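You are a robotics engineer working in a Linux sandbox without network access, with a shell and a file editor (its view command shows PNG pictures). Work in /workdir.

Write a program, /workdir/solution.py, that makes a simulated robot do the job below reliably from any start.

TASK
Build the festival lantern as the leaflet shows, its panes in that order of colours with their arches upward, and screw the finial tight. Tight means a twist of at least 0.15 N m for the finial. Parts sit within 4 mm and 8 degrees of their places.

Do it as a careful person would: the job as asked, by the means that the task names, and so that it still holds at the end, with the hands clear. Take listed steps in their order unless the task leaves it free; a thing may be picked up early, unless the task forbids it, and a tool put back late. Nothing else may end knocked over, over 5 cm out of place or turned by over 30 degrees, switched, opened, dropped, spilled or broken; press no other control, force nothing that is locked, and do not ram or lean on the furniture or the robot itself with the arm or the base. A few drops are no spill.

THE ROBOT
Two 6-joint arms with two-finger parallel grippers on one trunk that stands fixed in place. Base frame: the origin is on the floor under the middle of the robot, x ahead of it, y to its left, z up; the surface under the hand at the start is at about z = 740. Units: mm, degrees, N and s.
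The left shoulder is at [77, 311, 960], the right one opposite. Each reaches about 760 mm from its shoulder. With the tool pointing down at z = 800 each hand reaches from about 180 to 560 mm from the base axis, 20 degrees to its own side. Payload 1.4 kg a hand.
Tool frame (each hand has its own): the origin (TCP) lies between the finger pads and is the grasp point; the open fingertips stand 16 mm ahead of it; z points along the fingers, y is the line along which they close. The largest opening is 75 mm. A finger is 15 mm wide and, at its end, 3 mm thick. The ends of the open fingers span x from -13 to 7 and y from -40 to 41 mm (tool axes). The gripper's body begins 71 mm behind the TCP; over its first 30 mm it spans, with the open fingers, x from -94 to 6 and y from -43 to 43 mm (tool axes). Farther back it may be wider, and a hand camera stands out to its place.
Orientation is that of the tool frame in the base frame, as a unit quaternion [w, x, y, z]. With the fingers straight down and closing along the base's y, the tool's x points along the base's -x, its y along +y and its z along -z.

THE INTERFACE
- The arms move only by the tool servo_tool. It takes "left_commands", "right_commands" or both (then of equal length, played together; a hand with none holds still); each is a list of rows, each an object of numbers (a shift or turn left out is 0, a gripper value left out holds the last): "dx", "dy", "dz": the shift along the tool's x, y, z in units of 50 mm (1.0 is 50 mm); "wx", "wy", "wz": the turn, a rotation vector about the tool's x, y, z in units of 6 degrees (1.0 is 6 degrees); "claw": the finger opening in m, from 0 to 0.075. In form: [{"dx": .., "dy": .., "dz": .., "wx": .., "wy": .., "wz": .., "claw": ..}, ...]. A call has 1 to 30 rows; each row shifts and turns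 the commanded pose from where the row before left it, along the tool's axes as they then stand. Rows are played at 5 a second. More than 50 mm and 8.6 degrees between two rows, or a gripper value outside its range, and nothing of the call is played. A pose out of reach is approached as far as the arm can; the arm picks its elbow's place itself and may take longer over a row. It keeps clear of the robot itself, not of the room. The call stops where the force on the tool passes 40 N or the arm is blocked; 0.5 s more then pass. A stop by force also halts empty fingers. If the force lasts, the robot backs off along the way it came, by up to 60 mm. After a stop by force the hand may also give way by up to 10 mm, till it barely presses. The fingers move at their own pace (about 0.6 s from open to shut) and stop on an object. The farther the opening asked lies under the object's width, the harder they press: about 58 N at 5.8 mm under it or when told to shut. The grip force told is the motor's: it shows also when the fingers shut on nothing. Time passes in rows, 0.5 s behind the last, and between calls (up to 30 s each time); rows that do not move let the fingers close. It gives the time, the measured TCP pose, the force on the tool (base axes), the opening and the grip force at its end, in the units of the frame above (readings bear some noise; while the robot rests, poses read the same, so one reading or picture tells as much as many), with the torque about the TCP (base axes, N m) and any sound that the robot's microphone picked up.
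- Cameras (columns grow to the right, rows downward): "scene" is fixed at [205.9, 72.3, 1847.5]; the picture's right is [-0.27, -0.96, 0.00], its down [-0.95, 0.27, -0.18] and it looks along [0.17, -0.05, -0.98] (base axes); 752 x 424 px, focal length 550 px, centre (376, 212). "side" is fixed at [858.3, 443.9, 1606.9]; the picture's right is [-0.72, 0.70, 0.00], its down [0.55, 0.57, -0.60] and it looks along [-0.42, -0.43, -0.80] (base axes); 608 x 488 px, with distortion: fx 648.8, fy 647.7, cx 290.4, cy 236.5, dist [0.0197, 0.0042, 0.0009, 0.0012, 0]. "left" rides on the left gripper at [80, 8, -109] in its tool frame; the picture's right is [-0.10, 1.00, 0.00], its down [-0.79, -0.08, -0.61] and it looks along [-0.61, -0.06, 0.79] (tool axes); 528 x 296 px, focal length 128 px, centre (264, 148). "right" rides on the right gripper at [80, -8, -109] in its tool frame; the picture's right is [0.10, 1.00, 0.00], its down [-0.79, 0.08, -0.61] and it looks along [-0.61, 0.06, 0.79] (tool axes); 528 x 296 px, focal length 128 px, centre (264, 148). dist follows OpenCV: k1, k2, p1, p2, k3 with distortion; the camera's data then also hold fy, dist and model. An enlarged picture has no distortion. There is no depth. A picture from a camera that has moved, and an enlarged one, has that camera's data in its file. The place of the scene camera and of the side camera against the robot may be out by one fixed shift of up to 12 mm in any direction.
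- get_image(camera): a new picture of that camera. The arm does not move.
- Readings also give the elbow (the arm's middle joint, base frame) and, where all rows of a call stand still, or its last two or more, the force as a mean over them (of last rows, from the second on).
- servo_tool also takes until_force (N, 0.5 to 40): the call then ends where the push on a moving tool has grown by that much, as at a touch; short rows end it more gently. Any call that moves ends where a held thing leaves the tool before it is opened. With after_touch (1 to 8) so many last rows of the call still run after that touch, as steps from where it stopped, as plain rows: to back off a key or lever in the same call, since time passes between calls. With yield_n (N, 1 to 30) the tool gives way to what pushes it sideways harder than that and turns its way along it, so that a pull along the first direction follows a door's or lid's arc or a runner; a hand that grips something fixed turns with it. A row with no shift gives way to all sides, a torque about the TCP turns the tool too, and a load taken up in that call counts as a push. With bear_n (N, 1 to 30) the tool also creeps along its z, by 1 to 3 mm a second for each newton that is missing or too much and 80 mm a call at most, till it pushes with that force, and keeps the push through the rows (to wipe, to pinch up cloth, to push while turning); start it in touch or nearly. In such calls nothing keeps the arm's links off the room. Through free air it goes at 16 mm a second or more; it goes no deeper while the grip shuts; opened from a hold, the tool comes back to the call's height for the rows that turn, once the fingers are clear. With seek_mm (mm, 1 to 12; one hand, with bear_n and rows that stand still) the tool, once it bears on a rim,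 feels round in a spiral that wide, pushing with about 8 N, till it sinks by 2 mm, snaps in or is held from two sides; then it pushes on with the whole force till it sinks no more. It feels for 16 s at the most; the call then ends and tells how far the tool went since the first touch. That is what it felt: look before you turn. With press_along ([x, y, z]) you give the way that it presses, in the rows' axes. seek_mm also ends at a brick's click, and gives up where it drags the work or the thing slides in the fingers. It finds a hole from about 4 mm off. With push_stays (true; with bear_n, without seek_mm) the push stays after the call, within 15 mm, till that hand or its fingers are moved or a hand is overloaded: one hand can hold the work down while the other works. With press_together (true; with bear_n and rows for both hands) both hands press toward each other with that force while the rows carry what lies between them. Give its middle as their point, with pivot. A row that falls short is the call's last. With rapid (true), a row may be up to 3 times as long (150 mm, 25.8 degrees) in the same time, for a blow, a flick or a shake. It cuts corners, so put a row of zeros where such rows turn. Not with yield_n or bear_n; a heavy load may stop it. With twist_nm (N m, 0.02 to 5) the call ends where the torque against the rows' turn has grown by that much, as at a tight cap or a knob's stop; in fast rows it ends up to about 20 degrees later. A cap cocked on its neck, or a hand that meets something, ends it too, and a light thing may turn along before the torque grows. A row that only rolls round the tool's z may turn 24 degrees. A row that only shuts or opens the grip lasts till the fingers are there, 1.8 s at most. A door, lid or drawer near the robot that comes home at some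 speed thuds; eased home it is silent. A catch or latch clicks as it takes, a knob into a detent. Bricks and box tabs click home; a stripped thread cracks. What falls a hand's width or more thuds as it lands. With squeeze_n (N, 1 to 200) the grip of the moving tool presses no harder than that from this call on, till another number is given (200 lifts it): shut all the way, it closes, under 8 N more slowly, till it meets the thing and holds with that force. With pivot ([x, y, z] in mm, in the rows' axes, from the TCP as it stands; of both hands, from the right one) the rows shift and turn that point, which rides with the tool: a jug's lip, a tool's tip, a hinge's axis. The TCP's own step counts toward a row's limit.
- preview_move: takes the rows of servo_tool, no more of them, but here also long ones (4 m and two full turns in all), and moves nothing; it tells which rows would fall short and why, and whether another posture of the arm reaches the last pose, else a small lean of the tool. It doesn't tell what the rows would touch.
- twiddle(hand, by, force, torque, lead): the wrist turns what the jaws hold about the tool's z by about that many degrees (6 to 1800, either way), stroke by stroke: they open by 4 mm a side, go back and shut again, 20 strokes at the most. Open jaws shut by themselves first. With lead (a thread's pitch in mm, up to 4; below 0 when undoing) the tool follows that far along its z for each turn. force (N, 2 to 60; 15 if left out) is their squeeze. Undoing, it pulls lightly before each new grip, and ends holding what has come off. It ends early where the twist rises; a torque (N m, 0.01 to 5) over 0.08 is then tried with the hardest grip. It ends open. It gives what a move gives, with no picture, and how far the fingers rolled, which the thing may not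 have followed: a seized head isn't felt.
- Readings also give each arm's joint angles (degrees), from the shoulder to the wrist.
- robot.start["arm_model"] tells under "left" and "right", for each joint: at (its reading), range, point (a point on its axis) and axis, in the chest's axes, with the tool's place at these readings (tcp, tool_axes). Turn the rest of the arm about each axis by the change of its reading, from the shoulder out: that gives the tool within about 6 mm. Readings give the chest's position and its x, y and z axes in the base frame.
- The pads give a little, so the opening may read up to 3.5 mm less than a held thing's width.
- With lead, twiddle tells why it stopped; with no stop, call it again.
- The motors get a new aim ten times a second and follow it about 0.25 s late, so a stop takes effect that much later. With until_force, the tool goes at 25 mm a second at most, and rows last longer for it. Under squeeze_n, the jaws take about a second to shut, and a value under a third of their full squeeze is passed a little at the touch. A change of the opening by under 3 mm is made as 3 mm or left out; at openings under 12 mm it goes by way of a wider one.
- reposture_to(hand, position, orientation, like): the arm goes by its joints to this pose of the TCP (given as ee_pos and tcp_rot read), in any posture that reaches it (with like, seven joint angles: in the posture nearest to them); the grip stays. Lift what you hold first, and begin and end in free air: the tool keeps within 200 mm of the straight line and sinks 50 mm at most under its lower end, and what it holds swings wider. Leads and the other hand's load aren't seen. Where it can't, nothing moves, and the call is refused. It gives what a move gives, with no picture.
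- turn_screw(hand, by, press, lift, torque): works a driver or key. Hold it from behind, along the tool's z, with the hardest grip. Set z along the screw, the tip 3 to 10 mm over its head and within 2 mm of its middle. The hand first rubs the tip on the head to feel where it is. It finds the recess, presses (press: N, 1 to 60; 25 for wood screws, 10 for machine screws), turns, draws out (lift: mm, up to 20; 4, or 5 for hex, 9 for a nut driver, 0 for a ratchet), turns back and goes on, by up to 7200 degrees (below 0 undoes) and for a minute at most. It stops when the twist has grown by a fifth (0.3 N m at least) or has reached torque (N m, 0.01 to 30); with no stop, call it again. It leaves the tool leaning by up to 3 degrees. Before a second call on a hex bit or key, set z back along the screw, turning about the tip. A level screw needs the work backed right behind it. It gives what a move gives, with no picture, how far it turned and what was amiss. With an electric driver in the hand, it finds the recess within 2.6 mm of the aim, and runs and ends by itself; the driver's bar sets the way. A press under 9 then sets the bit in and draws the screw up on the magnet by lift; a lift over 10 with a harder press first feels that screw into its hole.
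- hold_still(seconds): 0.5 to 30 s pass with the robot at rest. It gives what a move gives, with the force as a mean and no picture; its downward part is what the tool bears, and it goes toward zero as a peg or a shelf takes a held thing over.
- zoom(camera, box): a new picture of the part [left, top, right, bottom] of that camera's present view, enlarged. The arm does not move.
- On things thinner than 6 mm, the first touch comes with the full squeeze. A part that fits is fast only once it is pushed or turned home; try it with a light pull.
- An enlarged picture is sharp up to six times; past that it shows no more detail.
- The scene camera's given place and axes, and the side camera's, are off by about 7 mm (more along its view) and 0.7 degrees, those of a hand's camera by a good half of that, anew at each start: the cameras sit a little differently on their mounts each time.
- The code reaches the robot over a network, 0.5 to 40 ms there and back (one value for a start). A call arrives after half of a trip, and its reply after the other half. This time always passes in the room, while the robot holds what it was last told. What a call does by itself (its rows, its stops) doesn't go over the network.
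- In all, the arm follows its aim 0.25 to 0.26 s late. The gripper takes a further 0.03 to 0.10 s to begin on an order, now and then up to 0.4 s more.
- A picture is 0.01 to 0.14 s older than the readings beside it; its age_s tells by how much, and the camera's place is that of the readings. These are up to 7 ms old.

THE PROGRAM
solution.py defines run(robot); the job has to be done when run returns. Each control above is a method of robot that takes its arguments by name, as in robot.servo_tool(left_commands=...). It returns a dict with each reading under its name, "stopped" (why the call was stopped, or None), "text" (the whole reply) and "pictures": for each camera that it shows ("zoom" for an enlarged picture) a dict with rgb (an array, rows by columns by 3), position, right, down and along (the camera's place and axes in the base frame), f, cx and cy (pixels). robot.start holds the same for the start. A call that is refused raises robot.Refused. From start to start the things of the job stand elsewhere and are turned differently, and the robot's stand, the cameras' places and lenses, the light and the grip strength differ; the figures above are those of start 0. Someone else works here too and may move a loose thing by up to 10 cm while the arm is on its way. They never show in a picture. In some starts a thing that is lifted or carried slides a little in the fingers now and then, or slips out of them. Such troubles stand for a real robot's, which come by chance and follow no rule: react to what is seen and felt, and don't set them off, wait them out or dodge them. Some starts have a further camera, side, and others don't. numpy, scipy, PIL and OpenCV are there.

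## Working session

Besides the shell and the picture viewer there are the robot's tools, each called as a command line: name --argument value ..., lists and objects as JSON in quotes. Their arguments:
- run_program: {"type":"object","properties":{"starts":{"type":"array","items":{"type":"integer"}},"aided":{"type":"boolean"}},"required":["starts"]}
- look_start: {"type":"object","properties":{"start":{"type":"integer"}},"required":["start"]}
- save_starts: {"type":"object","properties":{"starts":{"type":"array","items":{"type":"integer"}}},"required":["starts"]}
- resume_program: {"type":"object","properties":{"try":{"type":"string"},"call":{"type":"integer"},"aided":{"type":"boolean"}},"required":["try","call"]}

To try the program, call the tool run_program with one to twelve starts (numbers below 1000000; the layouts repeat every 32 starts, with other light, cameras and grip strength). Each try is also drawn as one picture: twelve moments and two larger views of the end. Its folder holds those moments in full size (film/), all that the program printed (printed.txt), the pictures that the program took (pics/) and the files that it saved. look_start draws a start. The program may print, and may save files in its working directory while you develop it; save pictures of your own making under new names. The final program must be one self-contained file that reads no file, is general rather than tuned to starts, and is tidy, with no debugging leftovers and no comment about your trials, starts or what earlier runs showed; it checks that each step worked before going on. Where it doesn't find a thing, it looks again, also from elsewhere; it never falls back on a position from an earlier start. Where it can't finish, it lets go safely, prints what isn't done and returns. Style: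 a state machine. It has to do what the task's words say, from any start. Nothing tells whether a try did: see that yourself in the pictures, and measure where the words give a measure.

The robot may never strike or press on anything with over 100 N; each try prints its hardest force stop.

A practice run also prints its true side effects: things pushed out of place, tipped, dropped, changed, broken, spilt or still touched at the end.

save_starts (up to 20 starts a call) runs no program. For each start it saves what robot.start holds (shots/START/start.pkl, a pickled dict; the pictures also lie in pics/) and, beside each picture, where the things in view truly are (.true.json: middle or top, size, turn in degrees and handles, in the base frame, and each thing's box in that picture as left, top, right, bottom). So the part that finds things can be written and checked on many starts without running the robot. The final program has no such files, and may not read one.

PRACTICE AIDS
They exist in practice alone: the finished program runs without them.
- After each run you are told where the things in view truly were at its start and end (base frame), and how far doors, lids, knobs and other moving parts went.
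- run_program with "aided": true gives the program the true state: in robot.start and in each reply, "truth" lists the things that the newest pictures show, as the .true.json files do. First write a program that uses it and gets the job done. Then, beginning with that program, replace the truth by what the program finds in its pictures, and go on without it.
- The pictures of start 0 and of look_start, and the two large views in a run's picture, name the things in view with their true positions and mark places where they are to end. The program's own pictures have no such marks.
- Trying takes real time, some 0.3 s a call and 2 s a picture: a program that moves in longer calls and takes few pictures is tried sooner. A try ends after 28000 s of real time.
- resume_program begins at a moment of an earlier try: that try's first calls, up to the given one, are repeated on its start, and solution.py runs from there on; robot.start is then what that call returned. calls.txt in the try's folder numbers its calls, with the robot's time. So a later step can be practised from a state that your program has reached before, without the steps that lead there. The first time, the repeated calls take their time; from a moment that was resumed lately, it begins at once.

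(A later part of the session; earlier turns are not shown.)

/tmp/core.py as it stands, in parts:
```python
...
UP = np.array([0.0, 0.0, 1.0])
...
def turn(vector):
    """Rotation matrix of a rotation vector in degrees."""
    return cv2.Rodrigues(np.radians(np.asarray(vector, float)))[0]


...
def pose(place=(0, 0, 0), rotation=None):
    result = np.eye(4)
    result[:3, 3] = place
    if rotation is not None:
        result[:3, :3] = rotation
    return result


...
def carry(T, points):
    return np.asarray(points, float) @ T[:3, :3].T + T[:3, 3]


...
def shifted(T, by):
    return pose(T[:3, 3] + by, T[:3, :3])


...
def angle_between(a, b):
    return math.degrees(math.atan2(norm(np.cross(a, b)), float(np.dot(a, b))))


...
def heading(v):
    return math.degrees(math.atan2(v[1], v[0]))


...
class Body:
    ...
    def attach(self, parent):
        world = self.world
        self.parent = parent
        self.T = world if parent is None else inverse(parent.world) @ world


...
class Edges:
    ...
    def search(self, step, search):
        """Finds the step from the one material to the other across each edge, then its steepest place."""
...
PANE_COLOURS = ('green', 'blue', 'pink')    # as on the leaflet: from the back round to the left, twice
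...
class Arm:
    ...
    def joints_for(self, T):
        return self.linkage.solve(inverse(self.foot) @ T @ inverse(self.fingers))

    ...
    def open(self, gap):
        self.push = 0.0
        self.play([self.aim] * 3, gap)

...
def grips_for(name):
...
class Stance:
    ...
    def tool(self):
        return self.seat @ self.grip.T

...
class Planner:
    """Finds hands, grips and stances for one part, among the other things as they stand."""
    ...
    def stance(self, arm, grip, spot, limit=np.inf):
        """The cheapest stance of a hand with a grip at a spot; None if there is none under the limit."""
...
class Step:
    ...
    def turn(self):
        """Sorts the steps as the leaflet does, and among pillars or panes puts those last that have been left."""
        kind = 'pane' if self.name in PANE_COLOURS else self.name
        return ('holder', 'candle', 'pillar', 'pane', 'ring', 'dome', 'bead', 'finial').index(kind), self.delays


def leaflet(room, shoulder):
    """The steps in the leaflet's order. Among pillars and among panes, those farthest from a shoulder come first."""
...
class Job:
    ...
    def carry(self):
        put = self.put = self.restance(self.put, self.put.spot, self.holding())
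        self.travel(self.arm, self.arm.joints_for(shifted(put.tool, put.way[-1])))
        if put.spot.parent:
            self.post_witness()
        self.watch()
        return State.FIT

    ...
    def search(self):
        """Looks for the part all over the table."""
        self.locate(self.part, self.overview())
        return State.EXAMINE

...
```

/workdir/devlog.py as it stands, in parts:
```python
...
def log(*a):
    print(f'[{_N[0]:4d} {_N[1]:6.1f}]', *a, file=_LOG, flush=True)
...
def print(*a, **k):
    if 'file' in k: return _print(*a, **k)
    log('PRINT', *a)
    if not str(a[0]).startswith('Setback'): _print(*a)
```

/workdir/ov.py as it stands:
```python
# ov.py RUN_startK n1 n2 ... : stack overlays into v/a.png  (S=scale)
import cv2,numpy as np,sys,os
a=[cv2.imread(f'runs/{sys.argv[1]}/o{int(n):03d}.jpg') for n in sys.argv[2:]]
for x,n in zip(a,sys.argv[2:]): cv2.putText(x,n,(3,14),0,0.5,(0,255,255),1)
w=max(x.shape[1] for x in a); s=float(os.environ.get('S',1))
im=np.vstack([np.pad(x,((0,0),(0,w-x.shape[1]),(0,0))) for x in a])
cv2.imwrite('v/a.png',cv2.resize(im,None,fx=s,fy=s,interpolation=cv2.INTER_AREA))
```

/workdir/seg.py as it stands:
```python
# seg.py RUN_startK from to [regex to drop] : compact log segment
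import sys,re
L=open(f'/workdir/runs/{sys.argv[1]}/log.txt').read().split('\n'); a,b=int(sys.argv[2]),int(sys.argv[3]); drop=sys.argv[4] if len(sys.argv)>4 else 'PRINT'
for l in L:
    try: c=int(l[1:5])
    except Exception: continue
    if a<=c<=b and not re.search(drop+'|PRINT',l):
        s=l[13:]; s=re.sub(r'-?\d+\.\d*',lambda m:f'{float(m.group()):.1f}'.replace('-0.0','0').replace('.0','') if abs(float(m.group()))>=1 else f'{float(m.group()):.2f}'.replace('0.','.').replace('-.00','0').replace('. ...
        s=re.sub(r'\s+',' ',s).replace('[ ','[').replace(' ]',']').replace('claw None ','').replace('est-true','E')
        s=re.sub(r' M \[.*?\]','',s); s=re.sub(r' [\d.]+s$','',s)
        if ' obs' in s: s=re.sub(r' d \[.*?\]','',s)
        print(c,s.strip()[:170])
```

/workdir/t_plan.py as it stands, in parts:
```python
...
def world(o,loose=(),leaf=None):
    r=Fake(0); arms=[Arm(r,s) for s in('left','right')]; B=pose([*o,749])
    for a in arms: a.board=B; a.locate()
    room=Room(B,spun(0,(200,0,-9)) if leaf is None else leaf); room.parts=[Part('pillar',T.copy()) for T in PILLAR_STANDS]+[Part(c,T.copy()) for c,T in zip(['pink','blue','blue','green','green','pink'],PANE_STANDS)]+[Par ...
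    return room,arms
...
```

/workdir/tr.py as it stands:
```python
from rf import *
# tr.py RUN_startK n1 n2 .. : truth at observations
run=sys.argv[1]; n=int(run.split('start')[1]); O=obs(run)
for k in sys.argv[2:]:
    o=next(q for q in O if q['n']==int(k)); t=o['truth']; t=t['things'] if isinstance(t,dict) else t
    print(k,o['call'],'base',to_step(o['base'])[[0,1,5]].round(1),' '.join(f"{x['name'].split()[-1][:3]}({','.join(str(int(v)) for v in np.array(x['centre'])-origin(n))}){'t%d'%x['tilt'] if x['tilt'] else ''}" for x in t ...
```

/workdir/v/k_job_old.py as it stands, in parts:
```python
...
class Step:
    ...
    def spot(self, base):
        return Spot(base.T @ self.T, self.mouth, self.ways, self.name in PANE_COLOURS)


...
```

```bash
cd /workdir && export OMP_NUM_THREADS=1 OPENBLAS_NUM_THREADS=1 && cat > t_lean.py <<'E'
from t_plan import *
def one(o):
    room,arms=world(o); out=[f'== {o}']
    steps=leaflet(room,carry(arms[0].foot,arms[0].linkage.root))
    for st,p in zip([s for s in steps if s.name=='pillar'],[p for p in room.parts if p.name=='pillar']): p.T=st.spot.world; p.attach(room.base)
    for st in steps:
        if st.name not in PANE_COLOURS: continue
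        p=next(p for p in room.parts if p.name==st.name); pl=Planner(room,arms,p); s=f'{heading(st.spot.T[:3,0]):4.0f}:'
        for lean in (0,2,4,6,8,10,13):
            drop=max(0,12-1.4-0.5/math.tan(math.radians(lean))) if lean>2 else 0
            st.spot.manners=lambda grip,lean=lean,drop=drop:[(pose(drop*UP,turn([0,-lean,0])),grip.width+grip.spare,0)]
            best=None
            for arm in arms:
                for g in grips_for(p.name):
                    if g.width>10: continue
                    x=pl.stance(arm,g,st.spot)
                    if x and (best is None or x.cost+g.cost<best.cost+best.grip.cost): best=x
            if best:
                q=best.arm.joints_for(shifted(best.tool,best.way[-1])); s+=f'  L{lean}:{best.arm.side[0]} t{angle_between(best.tool[:3,2],-UP):.0f} bend{q[2]+best.arm.linkage.kink:.0f} c{best.cost:.0f}'
                if q[2]+best.arm.linkage.kink>45: break
        out.append(s)
    return '\n'.join(out)
from multiprocessing import Pool
print('\n'.join(Pool(2).map(one,[(565,70),(515,20),(515,-80),(565,20),(565,-30),(565,-80),(515,-30),(465,20)])))
E
time python3 t_lean.py; python3 - <<'E'
from t_plan import *
room,arms=world((565,70)); L=arms[0].linkage; print(L.kink,L.upper,L.fore,L.neck,L.crossing,L.offset,L.root,L.limits)
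E
```

```text
-13.775071090254329 263.9656417036127 252.28067702461874 73.96724846959754 [ -44.11    0.   -166.34] 20.00249984376952 [ 60.1 300.  959.9] [[-148.  173.]
 [ -88.  118.]
 [   2.  175.]
 [ -88.   88.]
 [   2.  178.]
 [-118.  118.]]multiprocessing.pool.RemoteTraceback: 
"""
Traceback (most recent call last):
  File "/workdir/t_lean.py", line 4, in one
    steps=leaflet(room,carry(arms[0].foot,arms[0].linkage.root))
  File "/tmp/core.py", line 1871, in leaflet
    Step('candle', Spot(pose(8 * UP), 8, 0.5, kit['holder'])),
                                              ~~~^^^^^^^^^^
KeyError: 'holder'
"""

The above exception was the direct cause of the following exception:

Traceback (most recent call last):
  File "/workdir/t_lean.py", line 24, in <module>
    print('\n'.join(Pool(2).map(one,[(565,70),(515,20),(515,-80),(565,20),(565,-30),(565,-80),(515,-30),(465,20)])))
                    ~~~~~~~~~~~^^^^^^^^^^^^^^^^^^^^^^^^^^^^^^^^^^^^^^^^^^^^^^^^^^^^^^^^^^^^^^^^^^^^^^^^^^^^^^^^^^^
KeyError: 'holder'

real	0m0.:00s
user	0m0.827s
sys	0m0.144s
```

```bash
cd /workdir && export OMP_NUM_THREADS=1 OPENBLAS_NUM_THREADS=1 && sed -i "s/room,arms=world(o); out/room,arms=world(o,[(n,pose((-150,-300+20*k,0))) for k,n in enumerate(Job.LOOSE)]); out/" t_lean.py && time python3 t_lean.py
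```

```text
== (565, 70)
   0:  L8:l t55 bend38 c18  L10:l t46 bend37 c11  L13:l t42 bend44 c7
 -60:  L0:r t40 bend30 c8  L2:r t40 bend30 c8  L4:r t40 bend30 c6  L6:r t40 bend30 c6  L8:r t46 bend45 c5  L10:r t46 bend45 c5  L13:l t32 bend44 c5
  60:  L0:l t35 bend53 c5
-120:  L0:l t35 bend57 c5
 120:  L0:l t20 bend47 c5
 180:  L0:l t20 bend46 c5
== (515, 20)
 -60:  L0:r t35 bend57 c5
   0:  L2:l t50 bend40 c20  L4:l t45 bend42 c12  L6:l t40 bend42 c7  L8:l t41 bend48 c6
-120:  L0:l t20 bend31 c5  L2:l t20 bend32 c5  L4:l t20 bend33 c4  L6:l t21 bend33 c4  L8:l t21 bend34 c4  L10:l t22 bend34 c4  L13:l t32 bend60 c3
  60:  L0:l t20 bend33 c5  L2:l t20 bend33 c4  L4:l t20 bend33 c4  L6:l t21 bend33 c4  L8:l t21 bend34 c4  L10:l t22 bend34 c4  L13:l t32 bend60 c3
 180:  L0:l t20 bend57 c4
 120:  L0:l t20 bend57 c4
== (515, -80)
 -60:  L0:r t20 bend48 c4
   0:  L0:r t50 bend40 c21  L2:r t40 bend38 c12  L4:r t40 bend45 c8  L6:r t31 bend43 c7  L8:r t31 bend49 c6
-120:  L0:r t20 bend68 c4
  60:  L0:l t35 bend41 c5  L2:l t35 bend40 c5  L4:l t40 bend52 c5
 180:  L0:r t20 bend68 c4
 120:  L0:r t20 bend51 c3
== (565, 20)
   0:  L10:l t56 bend39 c15  L13:l t46 bend40 c8
 -60:  L0:r t35 bend32 c6  L2:r t35 bend32 c6  L4:r t40 bend47 c5
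  60:  L0:l t35 bend44 c5  L2:l t35 bend44 c5  L4:l t30 bend35 c6  L6:l t31 bend36 c5  L8:l t31 bend36 c5  L10:l t31 bend37 c4  L13:l t32 bend37 c4
-120:  L0:l t35 bend45 c5  L2:l t35 bend45 c5  L4:l t30 bend36 c6  L6:l t31 bend36 c5  L8:l t31 bend36 c5  L10:l t31 bend37 c4  L13:l t32 bend38 c4
 120:  L0:l t35 bend53 c6
 180:  L0:l t35 bend52 c6
== (565, -30)
 -60:  L0:r t35 bend46 c5
   0:  L10:r t56 bend41 c14  L13:r t46 bend42 c7
-120:  L0:r t35 bend55 c6
  60:  L0:l t35 bend28 c7  L2:l t35 bend28 c7  L4:l t40 bend44 c5  L6:l t40 bend44 c5  L8:l t41 bend44 c5  L10:l t46 bend56 c5
 180:  L0:r t35 bend54 c6
 120:  L0:r t35 bend48 c5
== (565, -80)
 -60:  L0:r t35 bend55 c5
   0:  L8:r t55 bend38 c17  L10:r t46 bend38 c10  L13:r t32 bend38 c8
-120:  L0:r t20 bend49 c4
  60:  L0:l t40 bend26 c9  L2:l t40 bend26 c9  L4:l t40 bend26 c7  L6:l t45 bend42 c6  L8:l t46 bend42 c6  L10:l t46 bend41 c5  L13:r t32 bend47 c5
 180:  L0:r t20 bend48 c5
 120:  L0:r t35 bend59 c5
== (515, -30)
 -60:  L0:r t20 bend36 c4  L2:r t20 bend36 c4  L4:r t20 bend37 c4  L6:r t21 bend37 c4  L8:r t21 bend37 c3  L10:r t22 bend38 c3  L13:r t24 bend39 c3
   0:  L2:r t45 bend36 c18  L4:r t40 bend37 c10  L6:r t40 bend44 c7  L8:r t31 bend40 c7  L10:r t31 bend46 c5
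-120:  L0:r t20 bend59 c4
  60:  L0:l t35 bend54 c5
 180:  L0:r t20 bend59 c4
 120:  L0:r t20 bend35 c4  L2:r t20 bend36 c4  L4:r t20 bend36 c4  L6:r t21 bend37 c4  L8:r t21 bend37 c3  L10:r t22 bend37 c3  L13:r t24 bend39 c3
== (465, 20)
 -60:  L0:r t20 bend47 c4
   0:  L0:l t35 bend45 c7  L2:l t35 bend50 c6
-120:  L0:l t20 bend54 c3
  60:  L0:l t20 bend57 c3
 180:  L0:l t20 bend73 c3
 120:  L0:l t20 bend73 c4
real	0m19.991s
user	0m34.518s
sys	0m0.160s
```

```bash
cd /workdir && export OMP_NUM_THREADS=1 && python3 seg.py 043_start64 505 690 'play l n2 |play r n2 ' | grep -v -E "^[0-9]+ obs" | cut -c1-150 | head -130
```

```text
507 pink [-100.1 272.1 .03] ax[.06 .43] | E [-.06 .47 .03] tilt 0 moved [-.03 .01 0 0 -.01 -.02] sup 66/.89
510 pink [-100.1 272.2 .04] ax[.06 .44] | E [-.05 .49 .03] tilt 0 moved [.01 .02 .01 -.01 0 .01] sup 63/.89
511 play r n6 claw 0 {'squeeze_n': 30} tcp [-99.9 273.4 87.8] err [.45 .09 .19] .18 F [-1.6 -1.2 -1.3] gap 3.4
512 play r n5 tcp [-99.4 272.8 102.5] err [.73 -.98 -2.1] .41 F [-.70 -1.6 0] gap 3.4
513 play r n5 tcp [-99.5 273.1 119.7] err [.77 -.62 -1.9] .31 F [-2 -2.3 .60] gap 3.4
515 pink [-99.8 274.3 31.5] ax[-.02 -1] | E [.14 -.49 -2.5] tilt 0 moved [.26 2.2 .04 1.6 -.06 .25] sup 49/.70
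516 play r n11 tcp [4.3 108.3 221.8] err [1.1 -.40 -2.6] .43 F [-.50 0 0] gap 3.4
516 SABOTAGE pink [3.7 106.3 134.1] ax[.22 .84] | E [-1.2 -.05 -2.9] tilt 2
517 TEXT heard: thud
517 play r n3 claw 28.4 tcp [4.5 108.2 221.8] err [1.4 -.60 -2.6] .46 F [.10 -.20 -.70] gap 28.1
518 play r n3 claw 0 tcp [4.2 108.4 223.1] err [1 -.40 -1.3] .41 F [-.80 -.90 -.60] gap 0
518 STATE recover pink sb1 rt1652
519 TEXT heard: thud
519 STATE search pink sb1 rt1655
521 play r n38 tcp [-271.1 -469 251.3] err [.73 -.46 -.83] .22 F [.10 -.10 0] gap 0
528 FIND find_part True pink [-23.5 123.5 15.7] ax[-41.4 -39.6] | E [-2.6 -1.3 12.7] tilt 90 z-.02 perched True moved 66.2
528 STATE examine pink sb1 rt1673
529 play l n26 tcp [-74.3 108.9 135.3] err [-.56 .13 1.7] .38 F [.30 .40 .80] gap 30
532 play l n13 tcp [-102.2 94 151.4] err [.63 .33 .62] .29 F [-.50 .90 -.10] gap 30
534 FIND find_near True pink [-21.2 124.9 2.3] ax[-41.4 -39.6] | E [-.33 .17 .30] tilt 90 z0 perched True moved 12.7
534 STATE choose pink sb1 rt1691
534 STATE plan pink sb1 rt1691
534 STATE choose pink sb1 rt1694
534 STATE plan green sb1 rt1694
534 take l at [-25 352 0] tilt40 w4 c4.2 q[8 34 97 57 130 101] | put l at [56 -10 16] tilt40 w4 c9.7 q[29 61 46 51 55 -54]
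534 STATE fetch green sb1 rt1696
535 play l n20 claw 18 tcp [-23.9 341.3 159.2] err [.77 -1.2 1] .24 F [.30 -.80 -.50] gap 17.1
537 green [-25 352 0] ax[-.02 .05] | E [-.01 .04 0] tilt 0 moved [0 0 0 -.05 -.02 -.12] sup 27/.86
538 play l n6 tcp [-24.9 343 119.6] err [.63 -.01 2] .33 F [1.2 -1.5 1] gap 17.1
540 green [-24.9 352 0] ax[-.03 .11] | E [.04 .09 0] tilt 0 moved [.06 .01 0 -.06 -.01 0] sup 32/.88
541 play l n6 tcp [-24.8 352.3 88.5] err [1.1 -1.3 1.2] .41 F [-.20 -.30 -.10] gap 17.1
543 green [-24.9 352 .01] ax[-.08 .16] | E [.01 .14 .01] tilt 0 moved [.01 .01 0 -.05 -.05 .08] sup 30/.67
544 play l n6 claw 0 {'squeeze_n': 30} tcp [-24.6 353.3 88.2] err [1.7 -.34 .95] .37 F [.90 .30 .10] gap 3.4
545 play l n5 tcp [-23.7 353.9 103] err [1.5 -.38 -.97] .27 F [1.2 0 -.70] gap 3.4
546 play l n5 tcp [-24.2 353.4 119.2] err [.95 -.51 -1.6] .33 F [.10 -.50 -.30] gap 3.4
548 green [-24.7 354.6 29.6] ax[.11 -.86] | E [.35 .96 -1.4] tilt 1 moved [-1.4 1.3 -.78 .91 .54 -.70] sup 38/.87
549 SABOTAGE green [-24.5 354.5 50.3] ax[-.04 -.86] | E [.49 .84 -.72] tilt 1
550 play l n3 claw 28.4 tcp [-23.8 354.4 139.5] err [.98 -.73 -.40] .19 F [-.60 .10 0] gap 28.1
551 play l n3 claw 0 tcp [-24.5 354.7 139.7] err [.28 -.42 -.21] .19 F [.50 -.10 0] gap 0
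551 STATE recover green sb2 rt1737
552 STATE examine green sb2 rt1739
553 play l n10 tcp [-16.2 351.6 161.1] err [.86 .50 -.04] .47 F [-1.2 -.20 -.10] gap 0
556 play l n20 tcp [-41.8 357.4 130.2] err [.05 .90 -.11] .52 F [.50 -.30 0] gap 0
558 FIND find_near True green [-24.7 352.6 .40] ax[-2.8 -.06] | E [.22 .60 .35] tilt 3 z1 perched True moved 1.9
560 green [-25.3 351.5 .01] ax[-.07 -.14] | E [1.7 -.57 .01] tilt 3 moved [-.29 -.47 .01 .14 -.07 .17] sup 59/.44
560 STATE choose green sb2 rt1752
560 STATE plan green sb2 rt1752
560 take l at [-25 352 0] tilt40 w4 c4.3 q[8 34 97 57 130 102] | put l at [56 -9 16] tilt40 w4 c9.7 q[29 61 46 51 55 -54]
560 STATE fetch green sb2 rt1754
561 play l n27 claw 18 tcp [-25.6 341.6 159] err [.41 .53 .26] .12 F [.80 -.40 -.60] gap 17.9
563 green [-25.6 351.6 .01] ax[-2.2 .02] | E [-.22 -.42 -.02] tilt 3 moved [-.27 .03 0 -.17 -2.1 -.05] sup 51/.86
564 play l n6 tcp [-31.1 341.5 119.2] err [-1.2 .50 1.2] .18 F [.20 1.1 .10] gap 17.9
566 green [-25.5 351.6 .02] ax[-2.4 .07] | E [-.27 -.38 -.02] tilt 3 moved [.08 .01 0 -.05 -.17 0] sup 37/.76
567 play l n6 tcp [-28.3 351.4 88.3] err [.40 -1.5 .42] .18 F [0 -.50 .70] gap 17.9
569 green [-25.3 351.6 .02] ax[-2.5 .14] | E [-.23 -.32 -.02] tilt 3 moved [.14 .01 0 -.06 -.14 .17] sup 54/.78
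572 green [-25.2 351.6 .04] ax[-2.6 .26] | E [-.19 -.19 -.01] tilt 3 moved [.12 .03 .01 -.13 -.10 .02] sup 45/.85
575 green [-25.1 351.6 .04] ax[-2.6 .37] | E [-.13 -.08 0] tilt 3 moved [.08 .03 .01 -.11 -.03 -.08] sup 48/.85
576 play l n6 claw 0 {'squeeze_n': 30} tcp [-28 353.1 89] err [1.5 -.43 .04] .33 F [.50 -.30 1] gap 3
577 play l n5 tcp [-27.8 353.9 103.8] err [.72 -.03 -.76] .31 F [.50 .90 -1] gap 3
578 play l n5 tcp [-28.8 353.2 121.9] err [-.28 -.23 .45] .17 F [1.5 -1.2 -.40] gap 3
580 green [-25.2 354.7 32.5] ax[-2.6 -.76] | E [1.9 .17 .42] tilt 3 moved [-.64 1.6 -.46 1.1 .31 -.22] sup 16/.27
580 STATE carry green sb2 rt1790
582 play l n54 tcp [38.6 -9.4 120.8] err [.51 .80 -1.5] .36 F [.30 .60 -.20] gap 3
583 play r n20 claw 75 tcp [-139.6 -149.2 201.5] err [1.3 -1 .08] .22 F [.70 .50 .10] gap 74.9
590 green [38.2 -10.1 33.5] ax[-.06 -.52] | E [-.87 -.51 .53] tilt 1 moved [-.69 .50 .81 -.19 .08 -.30] sup 135/.93
590 STATE fit green sb2 rt1829
594 green [38.2 -10 35.2] ax[.02 -.65] | E [-.79 -.45 1.2] tilt 1 moved [.11 -.05 -.02 -.06 -.24 -.08] sup 139/.95
595 play l n6 tcp [55.5 -9.3 119.1] err [.97 .68 -.44] .28 F [-3.2 1.6 -.70] gap 3
598 green [56.6 -9 31.6] ax[.08 0] | E [-.29 0 .58] tilt 0 moved [.08 .03 -.16 .07 -.05 .05] sup 61/.71
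599 play l n3 tcp [54.2 -10.1 115.6] err [-.62 .49 1.3] .19 F [1.2 .30 4.6] gap 3
602 green [55.8 -9.3 26.4] ax[.04 .37] | E [-.21 -.02 .43] tilt 0 moved [.03 .06 0 .02 -.02 .04] sup 51/.72
603 play l n3 tcp [55.9 -10.4 119.8] err [1.6 -.62 -.34] .34 F [-1.2 1.2 -.10] gap 3
606 green [57.6 -10.6 30.9] ax[-.23 .68] | E [-.55 -.10 .92] tilt 1 moved [.04 .12 0 .12 -.03 .03] sup 51/.66
610 green [56.8 -10.4 31.7] ax[-.11 .68] | E [-.25 -.91 .69] tilt 1 moved [.02 .20 .19 .07 -.02 .03] sup 59/.68
614 green [56.9 -10.6 32.8] ax[-.37 .80] | E [-.37 -1 .84] tilt 1 moved [.05 -.20 -.11 -.09 -.03 .03] sup 58/.68
615 play l n3 tcp [56.5 -10.1 121.5] err [2 -.22 .26] .39 F [-1.2 1.4 -.10] gap 3
618 green [58.4 -10.2 33.5] ax[-.31 .42] | E [-.80 -.91 .52] tilt 0 moved [.01 .03 -.03 .04 -.02 .02] sup 51/.75
622 green [55 -8.6 30.8] ax[-.15 .37] | E [-1.1 -.32 .76] tilt 0 moved [-.01 .11 .31 0 -.01 .02] sup 69/.77
626 green [56.2 -10 32.4] ax[-.39 .53] | E [-1.1 -.58 .35] tilt 1 moved [.02 -.07 -.27 .03 0 .01] sup 58/.69
627 play l n4 tcp [54.1 -8.9 114.9] err [-.07 .17 2.2] .21 F [1.6 0 2.8] gap 3
630 green [55.5 -9.8 26.4] ax[-.37 .57] | E [-.73 -.37 .42] tilt 1 moved [0 .06 0 -.01 -.01 .02] sup 50/.70
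631 play l n3 tcp [54.2 -9.8 119.8] err [.48 .24 -.15] .40 F [.10 -.70 .20] gap 3
634 green [56.1 -10.3 30.7] ax[-.35 .66] | E [-.17 -.84 .71] tilt 1 moved [.02 .04 -.07 .07 -.01 .02] sup 56/.73
635 play l n3 tcp [54.3 -10.3 114.8] err [.13 0 2.2] .33 F [.70 .40 4.5] gap 3
638 green [55.6 -11.1 26.3] ax[-.30 .69] | E [-.67 -.62 .29] tilt 1 moved [-.02 0 -.01 -.01 .01 .02] sup 51/.73
639 play l n3 tcp [55.2 -8.4 122.3] err [.55 -.65 -.19] .15 F [1.8 -1.6 0] gap 3
642 green [55.4 -9.8 32.5] ax[-.16 .49] | E [-.73 -.43 .50] tilt 0 moved [.05 -.23 -.31 -.05 -.03 0] sup 58/.75
646 green [56.2 -7.4 30.7] ax[-.05 .31] | E [.14 -.17 .66] tilt 0 moved [.17 -.57 -.70 -.06 -.07 0] sup 63/.80
650 green [55.8 -7.8 30.3] ax[-.03 .56] | E [-.27 -.43 .29] tilt 0 moved [-.14 .84 1 .24 .05 .04] sup 69/.75
651 play l n3 tcp [54.7 -8.5 114.4] err [-.53 -.20 1.3] .44 F [-1.6 2 .60] gap 3
654 green [55.7 -9.5 26.5] ax[.07 .79] | E [-.26 -.87 .49] tilt 1 moved [-.04 0 -.02 -.12 .01 0] sup 49/.69
655 play l n3 tcp [56 -11.8 121.4] err [1.1 .35 .96] .23 F [-1.2 1 -.30] gap 3
658 green [57.6 -11.4 32.4] ax[-.23 .01] | E [-.54 -.36 .38] tilt 0 moved [0 .01 .13 .05 0 .01] sup 42/.82
662 green [55.4 -11.1 30.4] ax[.06 -.11] | E [-.57 -.21 .39] tilt 0 moved [0 .03 -.07 .02 0 .02] sup 54/.71
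666 green [56.5 -12 32.7] ax[-.13 .06] | E [-.57 -.95 .70] tilt 0 moved [.01 -.01 .04 .05 -.01 -.01] sup 50/.67
667 play l n4 tcp [54.9 -12.3 116.8] err [-.02 .47 2.6] .11 F [1.6 .40 4.5] gap 3
670 green [56.5 -11.8 27.9] ax[-.24 .26] | E [-.68 -.63 .85] tilt 0 moved [.01 .02 -.09 .03 0 0] sup 43/.66
671 play l n3 tcp [54.4 -7.9 120.1] err [.05 -.27 -1.1] .27 F [1.1 -.10 -.90] gap 3
674 green [54.7 -9 30.8] ax[-.21 -.01] | E [-.42 .03 .82] tilt 0 moved [-.04 -.09 .04 -.09 .02 .01] sup 59/.71
678 green [57.1 -7.6 33] ax[-.36 .07] | E [-.17 -.51 .94] tilt 0 moved [-.02 .08 0 .06 .01 0] sup 60/.68
679 play l n4 tcp [55 -6.9 116.7] err [.08 1 2.8] .49 F [-2.7 1.8 2.9] gap 3
682 green [56.3 -6.9 28.7] ax[-.23 -.02] | E [-.85 -.90 .69] tilt 0 moved [-.01 -.13 -.01 -.14 0 .01] sup 62/.91
682 SETBACK fit the green does not go in
682 STATE recover green sb3 rt1994
684 play l n5 tcp [36.3 -6.9 123] err [-.47 .33 -1.6] .40 F [.90 -1 -.40] gap 3
684 STATE plan green sb3 rt2002
684 take l at [-26 352 0] tilt40 w4 c4.3 q[8 32 101 54 130 102] | put l at [56 -10 16] tilt39 w4 c16.5 q[29 61 46 52 56 -53]
684 STATE carry green sb3 rt2002
685 play l n29 tcp [36.6 -7.9 122.8] err [-.27 2 .38] .29 F [.50 -.90 .60] gap 3
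688 green [38.5 -6 32.8] ax[-.07 -.26] | E [-.58 -.22 .78] tilt 0 moved [-.33 .05 -.27 .19 .13 -.10] sup 169/.96
688 STATE fit green sb3 rt2015
689 play l n3 tcp [37 -11.3 124.8] err [.38 .20 .97] .21 F [-1.5 .20 -.30] gap 3
```

```bash
cd /workdir && export OMP_NUM_THREADS=1 && grep -E "^\[ (515|531|534|602|610) .* obs" runs/043_start64/log.txt | cut -c1-60; N=$(grep -E "^\[ (515|531|602|610) .* obs" runs/043_start64/log.txt | sed -E 's/.* obs([0-9]+) .*/\1/'); R=130 python3 tr.py 043_start64 $N | cut -c1-400; S=0.9 python3 ov.py 043_start64 $(echo $N | cut -d' ' -f2-3)
```

```text
[ 515  599.6]  obs135 r tcp [-100.05  273.47  119.23] d [ 0.
[ 531  626.3]  obs136 l tcp [-74.51 108.28 136.  ] d [-0.75 
[ 534  630.2]  obs137 l tcp [-101.39   95.6   151.2 ] d [-0.
[ 602  712.5]  obs156 l tcp [ 54.84  -8.98 115.2 ] d [ 1.12 
[ 610  716.6]  obs158 l tcp [ 55.67  -9.59 120.27] d [-0.43 
135 515 base [ 0.2 -0.1 -0. ] pil(57,-33,69) pil(58,33,69) pil(0,66,69) pil(0,-66,69) pil(-57,-33,69) pil(-57,33,69) hol(0,0,24) can(1,0,50)
136 531 base [-1.2 -9.3 -0.4] pan(-52,95,2)t90 pil(-1,57,69) pil(-1,-75,69) pil(-58,24,69) hol(-1,-9,24) can(0,-9,50)
156 602 base [-0.9 -9.2 -0.4] pan(-52,95,2)t90 pan(56,-9,69) pil(-1,57,69) pil(-2,-75,69) pil(-58,24,69) hol(-1,-9,24) can(0,-9,50)
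158 610 base [-0.9 -9.2 -0.4] pan(-52,95,2)t90 pan(57,-9,74)t1 pil(-1,57,69) pil(-2,-75,69) pil(-58,24,69) hol(-1,-9,24) can(0,-9,50)
```

View /workdir/v/a.png

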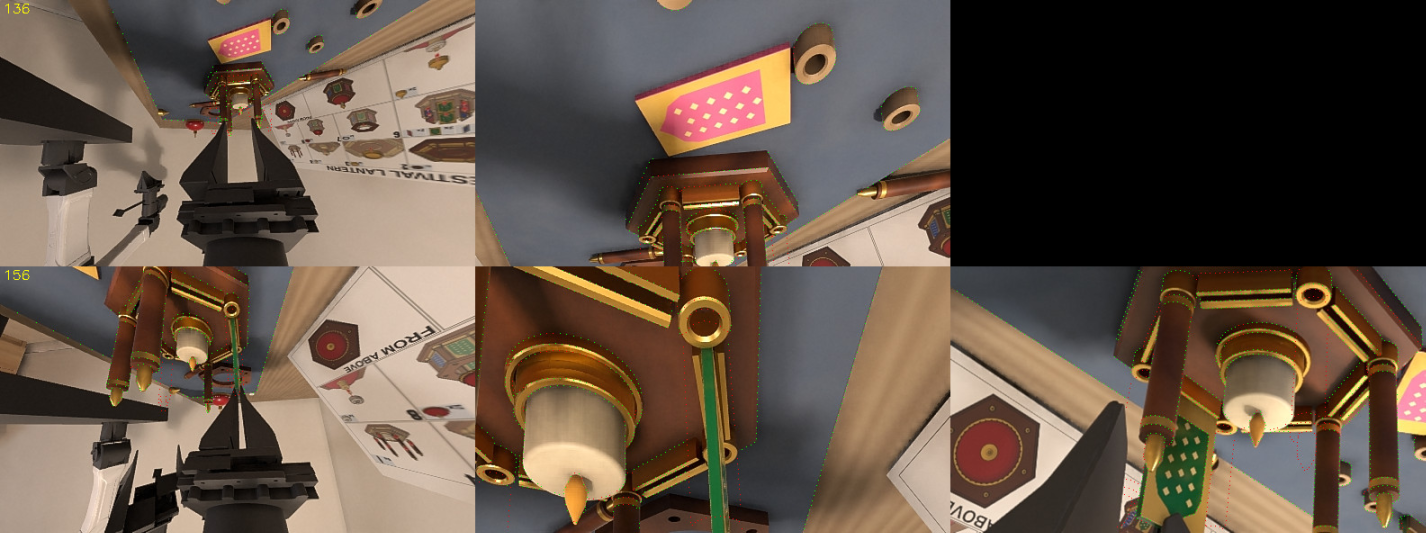

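```bash
cd /workdir && cat > fs.py <<'E'
# fs.py RUN : calls spent per state and kind
import sys,re,glob,collections
D=collections.defaultdict(list)
for f in sorted(glob.glob(f'/workdir/runs/{sys.argv[1]}_start*/log.txt')):
    S=[(int(l[1:5]),*(l[13:].split()+[''])[1:3]) for l in open(f) if l[13:].startswith(' STATE')]
    for (c,s,n),(c2,_,_) in zip(S,S[1:]):
        if c2>c: D[s,'pane' if n in('green','blue','pink') else n].append(c2-c)
for k,v in sorted(D.items()):
    if len(sys.argv)<3 or k[0] in sys.argv[2:]: print(k,len(v),f'mean {sum(v)/len(v):.1f}',sorted(v)[-14:])
E
python3 fs.py 043 fit fetch release; python3 seg.py 043_start66 1075 1095 'play l n2 |play r n2 ' | cut -c1-170
```

```text
('fetch', 'bead') 4 mean 16.2 [14, 14, 17, 20]
('fetch', 'candle') 13 mean 16.6 [14, 14, 14, 14, 14, 14, 15, 16, 17, 18, 20, 20, 26]
('fetch', 'dome') 6 mean 17.5 [14, 15, 15, 18, 20, 23]
('fetch', 'finial') 9 mean 19.9 [12, 14, 14, 18, 19, 19, 23, 29, 31]
('fetch', 'holder') 14 mean 15.9 [6, 14, 14, 14, 14, 14, 14, 15, 15, 16, 17, 18, 25, 26]
('fetch', 'pane') 47 mean 18.2 [20, 20, 20, 20, 20, 21, 22, 24, 25, 25, 26, 27, 29, 30]
('fetch', 'pillar') 101 mean 17.0 [20, 20, 20, 20, 20, 20, 21, 22, 23, 23, 29, 29, 29, 29]
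('fetch', 'ring') 4 mean 17.8 [14, 17, 17, 23]
('fit', 'bead') 3 mean 13.3 [12, 12, 16]
('fit', 'candle') 12 mean 16.0 [12, 12, 12, 12, 16, 16, 16, 16, 16, 20, 20, 24]
('fit', 'dome') 3 mean 20.0 [18, 18, 24]
('fit', 'finial') 13 mean 24.4 [5, 9, 9, 13, 13, 13, 29, 29, 29, 39, 43, 43, 43]
('fit', 'holder') 12 mean 16.7 [12, 12, 12, 12, 12, 12, 16, 20, 20, 24, 24, 24]
('fit', 'pane') 41 mean 32.9 [24, 24, 28, 28, 32, 32, 32, 38, 60, 72, 92, 96, 122, 182]
('fit', 'pillar') 83 mean 16.0 [22, 24, 24, 24, 24, 24, 24, 24, 28, 30, 32, 32, 36, 36]
('fit', 'ring') 3 mean 18.7 [16, 20, 20]
('release', 'bead') 3 mean 2.0 [2, 2, 2]
('release', 'candle') 12 mean 2.0 [2, 2, 2, 2, 2, 2, 2, 2, 2, 2, 2, 2]
('release', 'dome') 3 mean 2.0 [2, 2, 2]
('release', 'finial') 1 mean 2.0 [2]
('release', 'holder') 12 mean 2.0 [2, 2, 2, 2, 2, 2, 2, 2, 2, 2, 2, 2]
('release', 'pane') 35 mean 2.0 [2, 2, 2, 2, 2, 2, 2, 2, 2, 2, 2, 2, 2, 2]
('release', 'pillar') 83 mean 5.3 [5, 9, 9, 9, 9, 9, 9, 9, 9, 9, 9, 9, 9, 9]
('release', 'ring') 3 mean 2.0 [2, 2, 2]
1078 FIND find_part False pillar [-40.8 -408.4 12.2] ax[-4.6 -56.4] | E [-45 -394.6 -64.8] tilt 0 z-.15 perched True moved 0
1078 SETBACK search the pillar is not to be seen
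1078 STATE recover pillar sb10 rt2784
1078 SKIP pillar [-40.8 -408.4 12.2] ax[-4.6 -56.4] | E [-45 -394.6 -64.8] tilt 0
1078 STATE choose pillar sb0 rt2784
1078 STATE plan pillar sb0 rt2784
1078 take l at [50 145 0] tilt40 w14.4 c1 q[30 43 87 15 108 25] | put l at [0 66 16] tilt40 w14.4 c.80 q[36 39 90 11 87 -3]
1078 STATE fetch pillar sb0 rt2790
1079 play l n13 claw 30.4 tcp [37.3 147.5 149] err [1.2 -.41 -.19] .13 F [-1.4 .70 .40] gap 35
1081 obs190 l tcp [39.2 148 149.4] sup 800/.88
1081 pillar [50 145 0] ax[-.20 .02] | E [-.18 .03 0] tilt 0 moved [0 .01 0 -.02 -.20 0] sup 79/.85
1082 play l n7 tcp [34.4 147.2 109.9] err [.35 .77 1.3] .26 F [.20 .30 1.3] gap 30
1084 obs191 l tcp [34.6 147.8 109.6] sup 902/.87
1084 pillar [50 145 0] ax[-.28 -.03] | E [-.27 -.04 0] tilt 0 moved [-.01 -.02 0 .06 -.08 0] sup 98/.78
1085 play l n6 tcp [46.3 144.8 78.9] err [.11 -.05 .32] .46 F [-1.2 .70 -.10] gap 30
1087 obs192 l tcp [45.9 144.8 78.9] sup 909/.83
1087 pillar [50 145 0] ax[-.21 -.07] | E [-.20 -.05 0] tilt 0 moved [0 .02 0 .04 .07 0] sup 119/.82
1088 play l n6 claw 0 {'squeeze_n': 30} tcp [47.6 143.6 79.5] err [1.9 -1.4 .74] .22 F [1 -.90 .70] gap 13.9
1089 play l n4 tcp [47.9 143.7 94.3] err [.59 -.23 -1.4] .38 F [.80 -.40 -.40] gap 13.9
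1090 play l n5 tcp [48.2 143.2 110.7] err [.92 -.71 -2] .39 F [.50 -.40 -.20] gap 13.9
1092 obs193 l tcp [48.4 143.2 110.2] sup 661/.80
1092 pillar [53 144.6 30.5] ax[-2 -.79] | E [.17 -2.1 -.55] tilt 1 moved [2.4 1.4 -.18 .82 -1.9 -.08] sup 33/.30
1093 FIND find_in_hand False pillar [53 144.6 30.5] ax[-2 -.79] | E [.17 -2.1 -.55] tilt 1 z1 perched False moved 0
1093 SETBACK fetch the pillar is not to be seen in the hand
1093 STATE recover pillar sb1 rt2825
1093 STATE plan pillar sb1 rt2825
1093 take l at [50 145 0] tilt40 w14.4 c1 q[30 43 87 15 108 25] | put l at [0 66 16] tilt38 w14.4 c.80 q[36 40 87 15 86 -2]
1094 play l n4 tcp [35.7 120.9 120.2] err [1.6 .23 -1.1] .42 F [-.30 -.20 -1] gap 13.9
1094 SABOTAGE pillar [38.6 121.9 40.5] ax[-.70 -.83] | E [-.09 -2.8 -.54] tilt 2
1095 play l n3 claw 38.9 tcp [35.5 120.8 120.3] err [1.4 .13 -.96] .37 F [.60 0 -.60] gap 38.9
```

```bash
cd /workdir && export OMP_NUM_THREADS=1 && for r in "66 1092" "69 568" "72 240" "64 1119"; do set -- $r; grep -E "^\[ *$2 " runs/043_start$1/log.txt | cut -c14-190 | head -3; done; python3 - <<'E'
import cv2,numpy as np,glob,re
ims=[]
for s,c in ((66,1092),(69,568),(72,240),(64,1119)):
    n=[int(re.search(r'obs(\d+)',l).group(1)) for l in open(f'runs/043_start{s}/log.txt') if l[1:5].strip()==str(c) and ' obs' in l]
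    if n:
        a=cv2.imread(f'runs/043_start{s}/o{n[0]:03d}.jpg'); b=cv2.imread(glob.glob(f'runs/043_start{s}/f{c+1:04d}*')[0]); ims.append(np.hstack([a[:,:1056],b[:,:528]]))
cv2.imwrite('v/a.png',cv2.resize(np.vstack(ims),None,fx=.9,fy=.9,interpolation=cv2.INTER_AREA))
E
grep -h -B1 -A0 "STATE fit" runs/043_start*/log.txt >/dev/null; python3 - <<'E'
import glob
for f in sorted(glob.glob('/workdir/runs/043_start*/log.txt')):
    S=[(int(l[1:5]),*(l[13:].split()+[''])[1:3]) for l in open(f) if l[13:].startswith(' STATE')]
    print(f[-15:-8],[(c,n,c2-c) for (c,s,n),(c2,_,_) in zip(S,S[1:]) if s=='fit' and c2-c>36])
E
```

```text
  obs193 l tcp [ 48.4  143.25 110.17] d [0.22 0.08 0.53 0.06 0.09 0.02] sup 661/0.80 0.4s
       pillar [ 53.03 144.63  30.49] ax[-2.01 -0.79] | est-true [ 0.17 -2.11 -0.55] tilt 1 moved [ 2.36  1.41 -0.18  0.82 -1.9  -0.08] sup 33/0.30
  obs143 r tcp [ 21.57 106.82  73.3 ] d [ 0.66  0.61  0.1   0.01  0.06 -0.09] sup 601/0.83 0.5s
       pillar [ 31.39 112.32 121.15] ax[-1.19 -1.07] | est-true [ 0.29  0.33 -3.83] tilt 1 moved [-0.43  0.04 -0.99  0.    0.48 -0.  ] sup 42/0.50
  obs59 r tcp [-64.06 110.4   52.7 ] d [ 0.2   0.46 -0.03 -0.06  0.03  0.14] sup 365/0.71 0.6s
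       pillar [-56.45 116.74 121.13] ax[-0.45  0.34] | est-true [ 0.13  0.06 -3.86] tilt 1 moved [ 0.05 -0.13 -0.23 -0.07 -0.04  0.  ] sup 14/0.42
  obs267 l tcp [158.23  97.69  26.83] d [ 1.23  0.06  0.88 -0.08  0.04 -0.01] sup 197/0.80 0.2s
       pillar [128.55  94.05  15.01] ax[57.22  2.94] | est-true [ 6.48 -1.23 -0.54] tilt 90 moved [-0.24  0.27 -0.    0.14  0.61  0.01] sup 17/0.30
start64 [(590, 'green', 92)]
start65 []
start66 []
start67 [(1307, 'blue', 122), (1479, 'blue', 72), (1610, 'blue', 96), (1758, 'blue', 182)]
start68 [(595, 'blue', 60), (1212, 'finial', 39), (1273, 'finial', 43)]
start69 []
start70 []
start71 [(1177, 'finial', 43), (1287, 'finial', 43)]
start72 []
start73 [(709, 'green', 38)]
start74 []
start75 []
```

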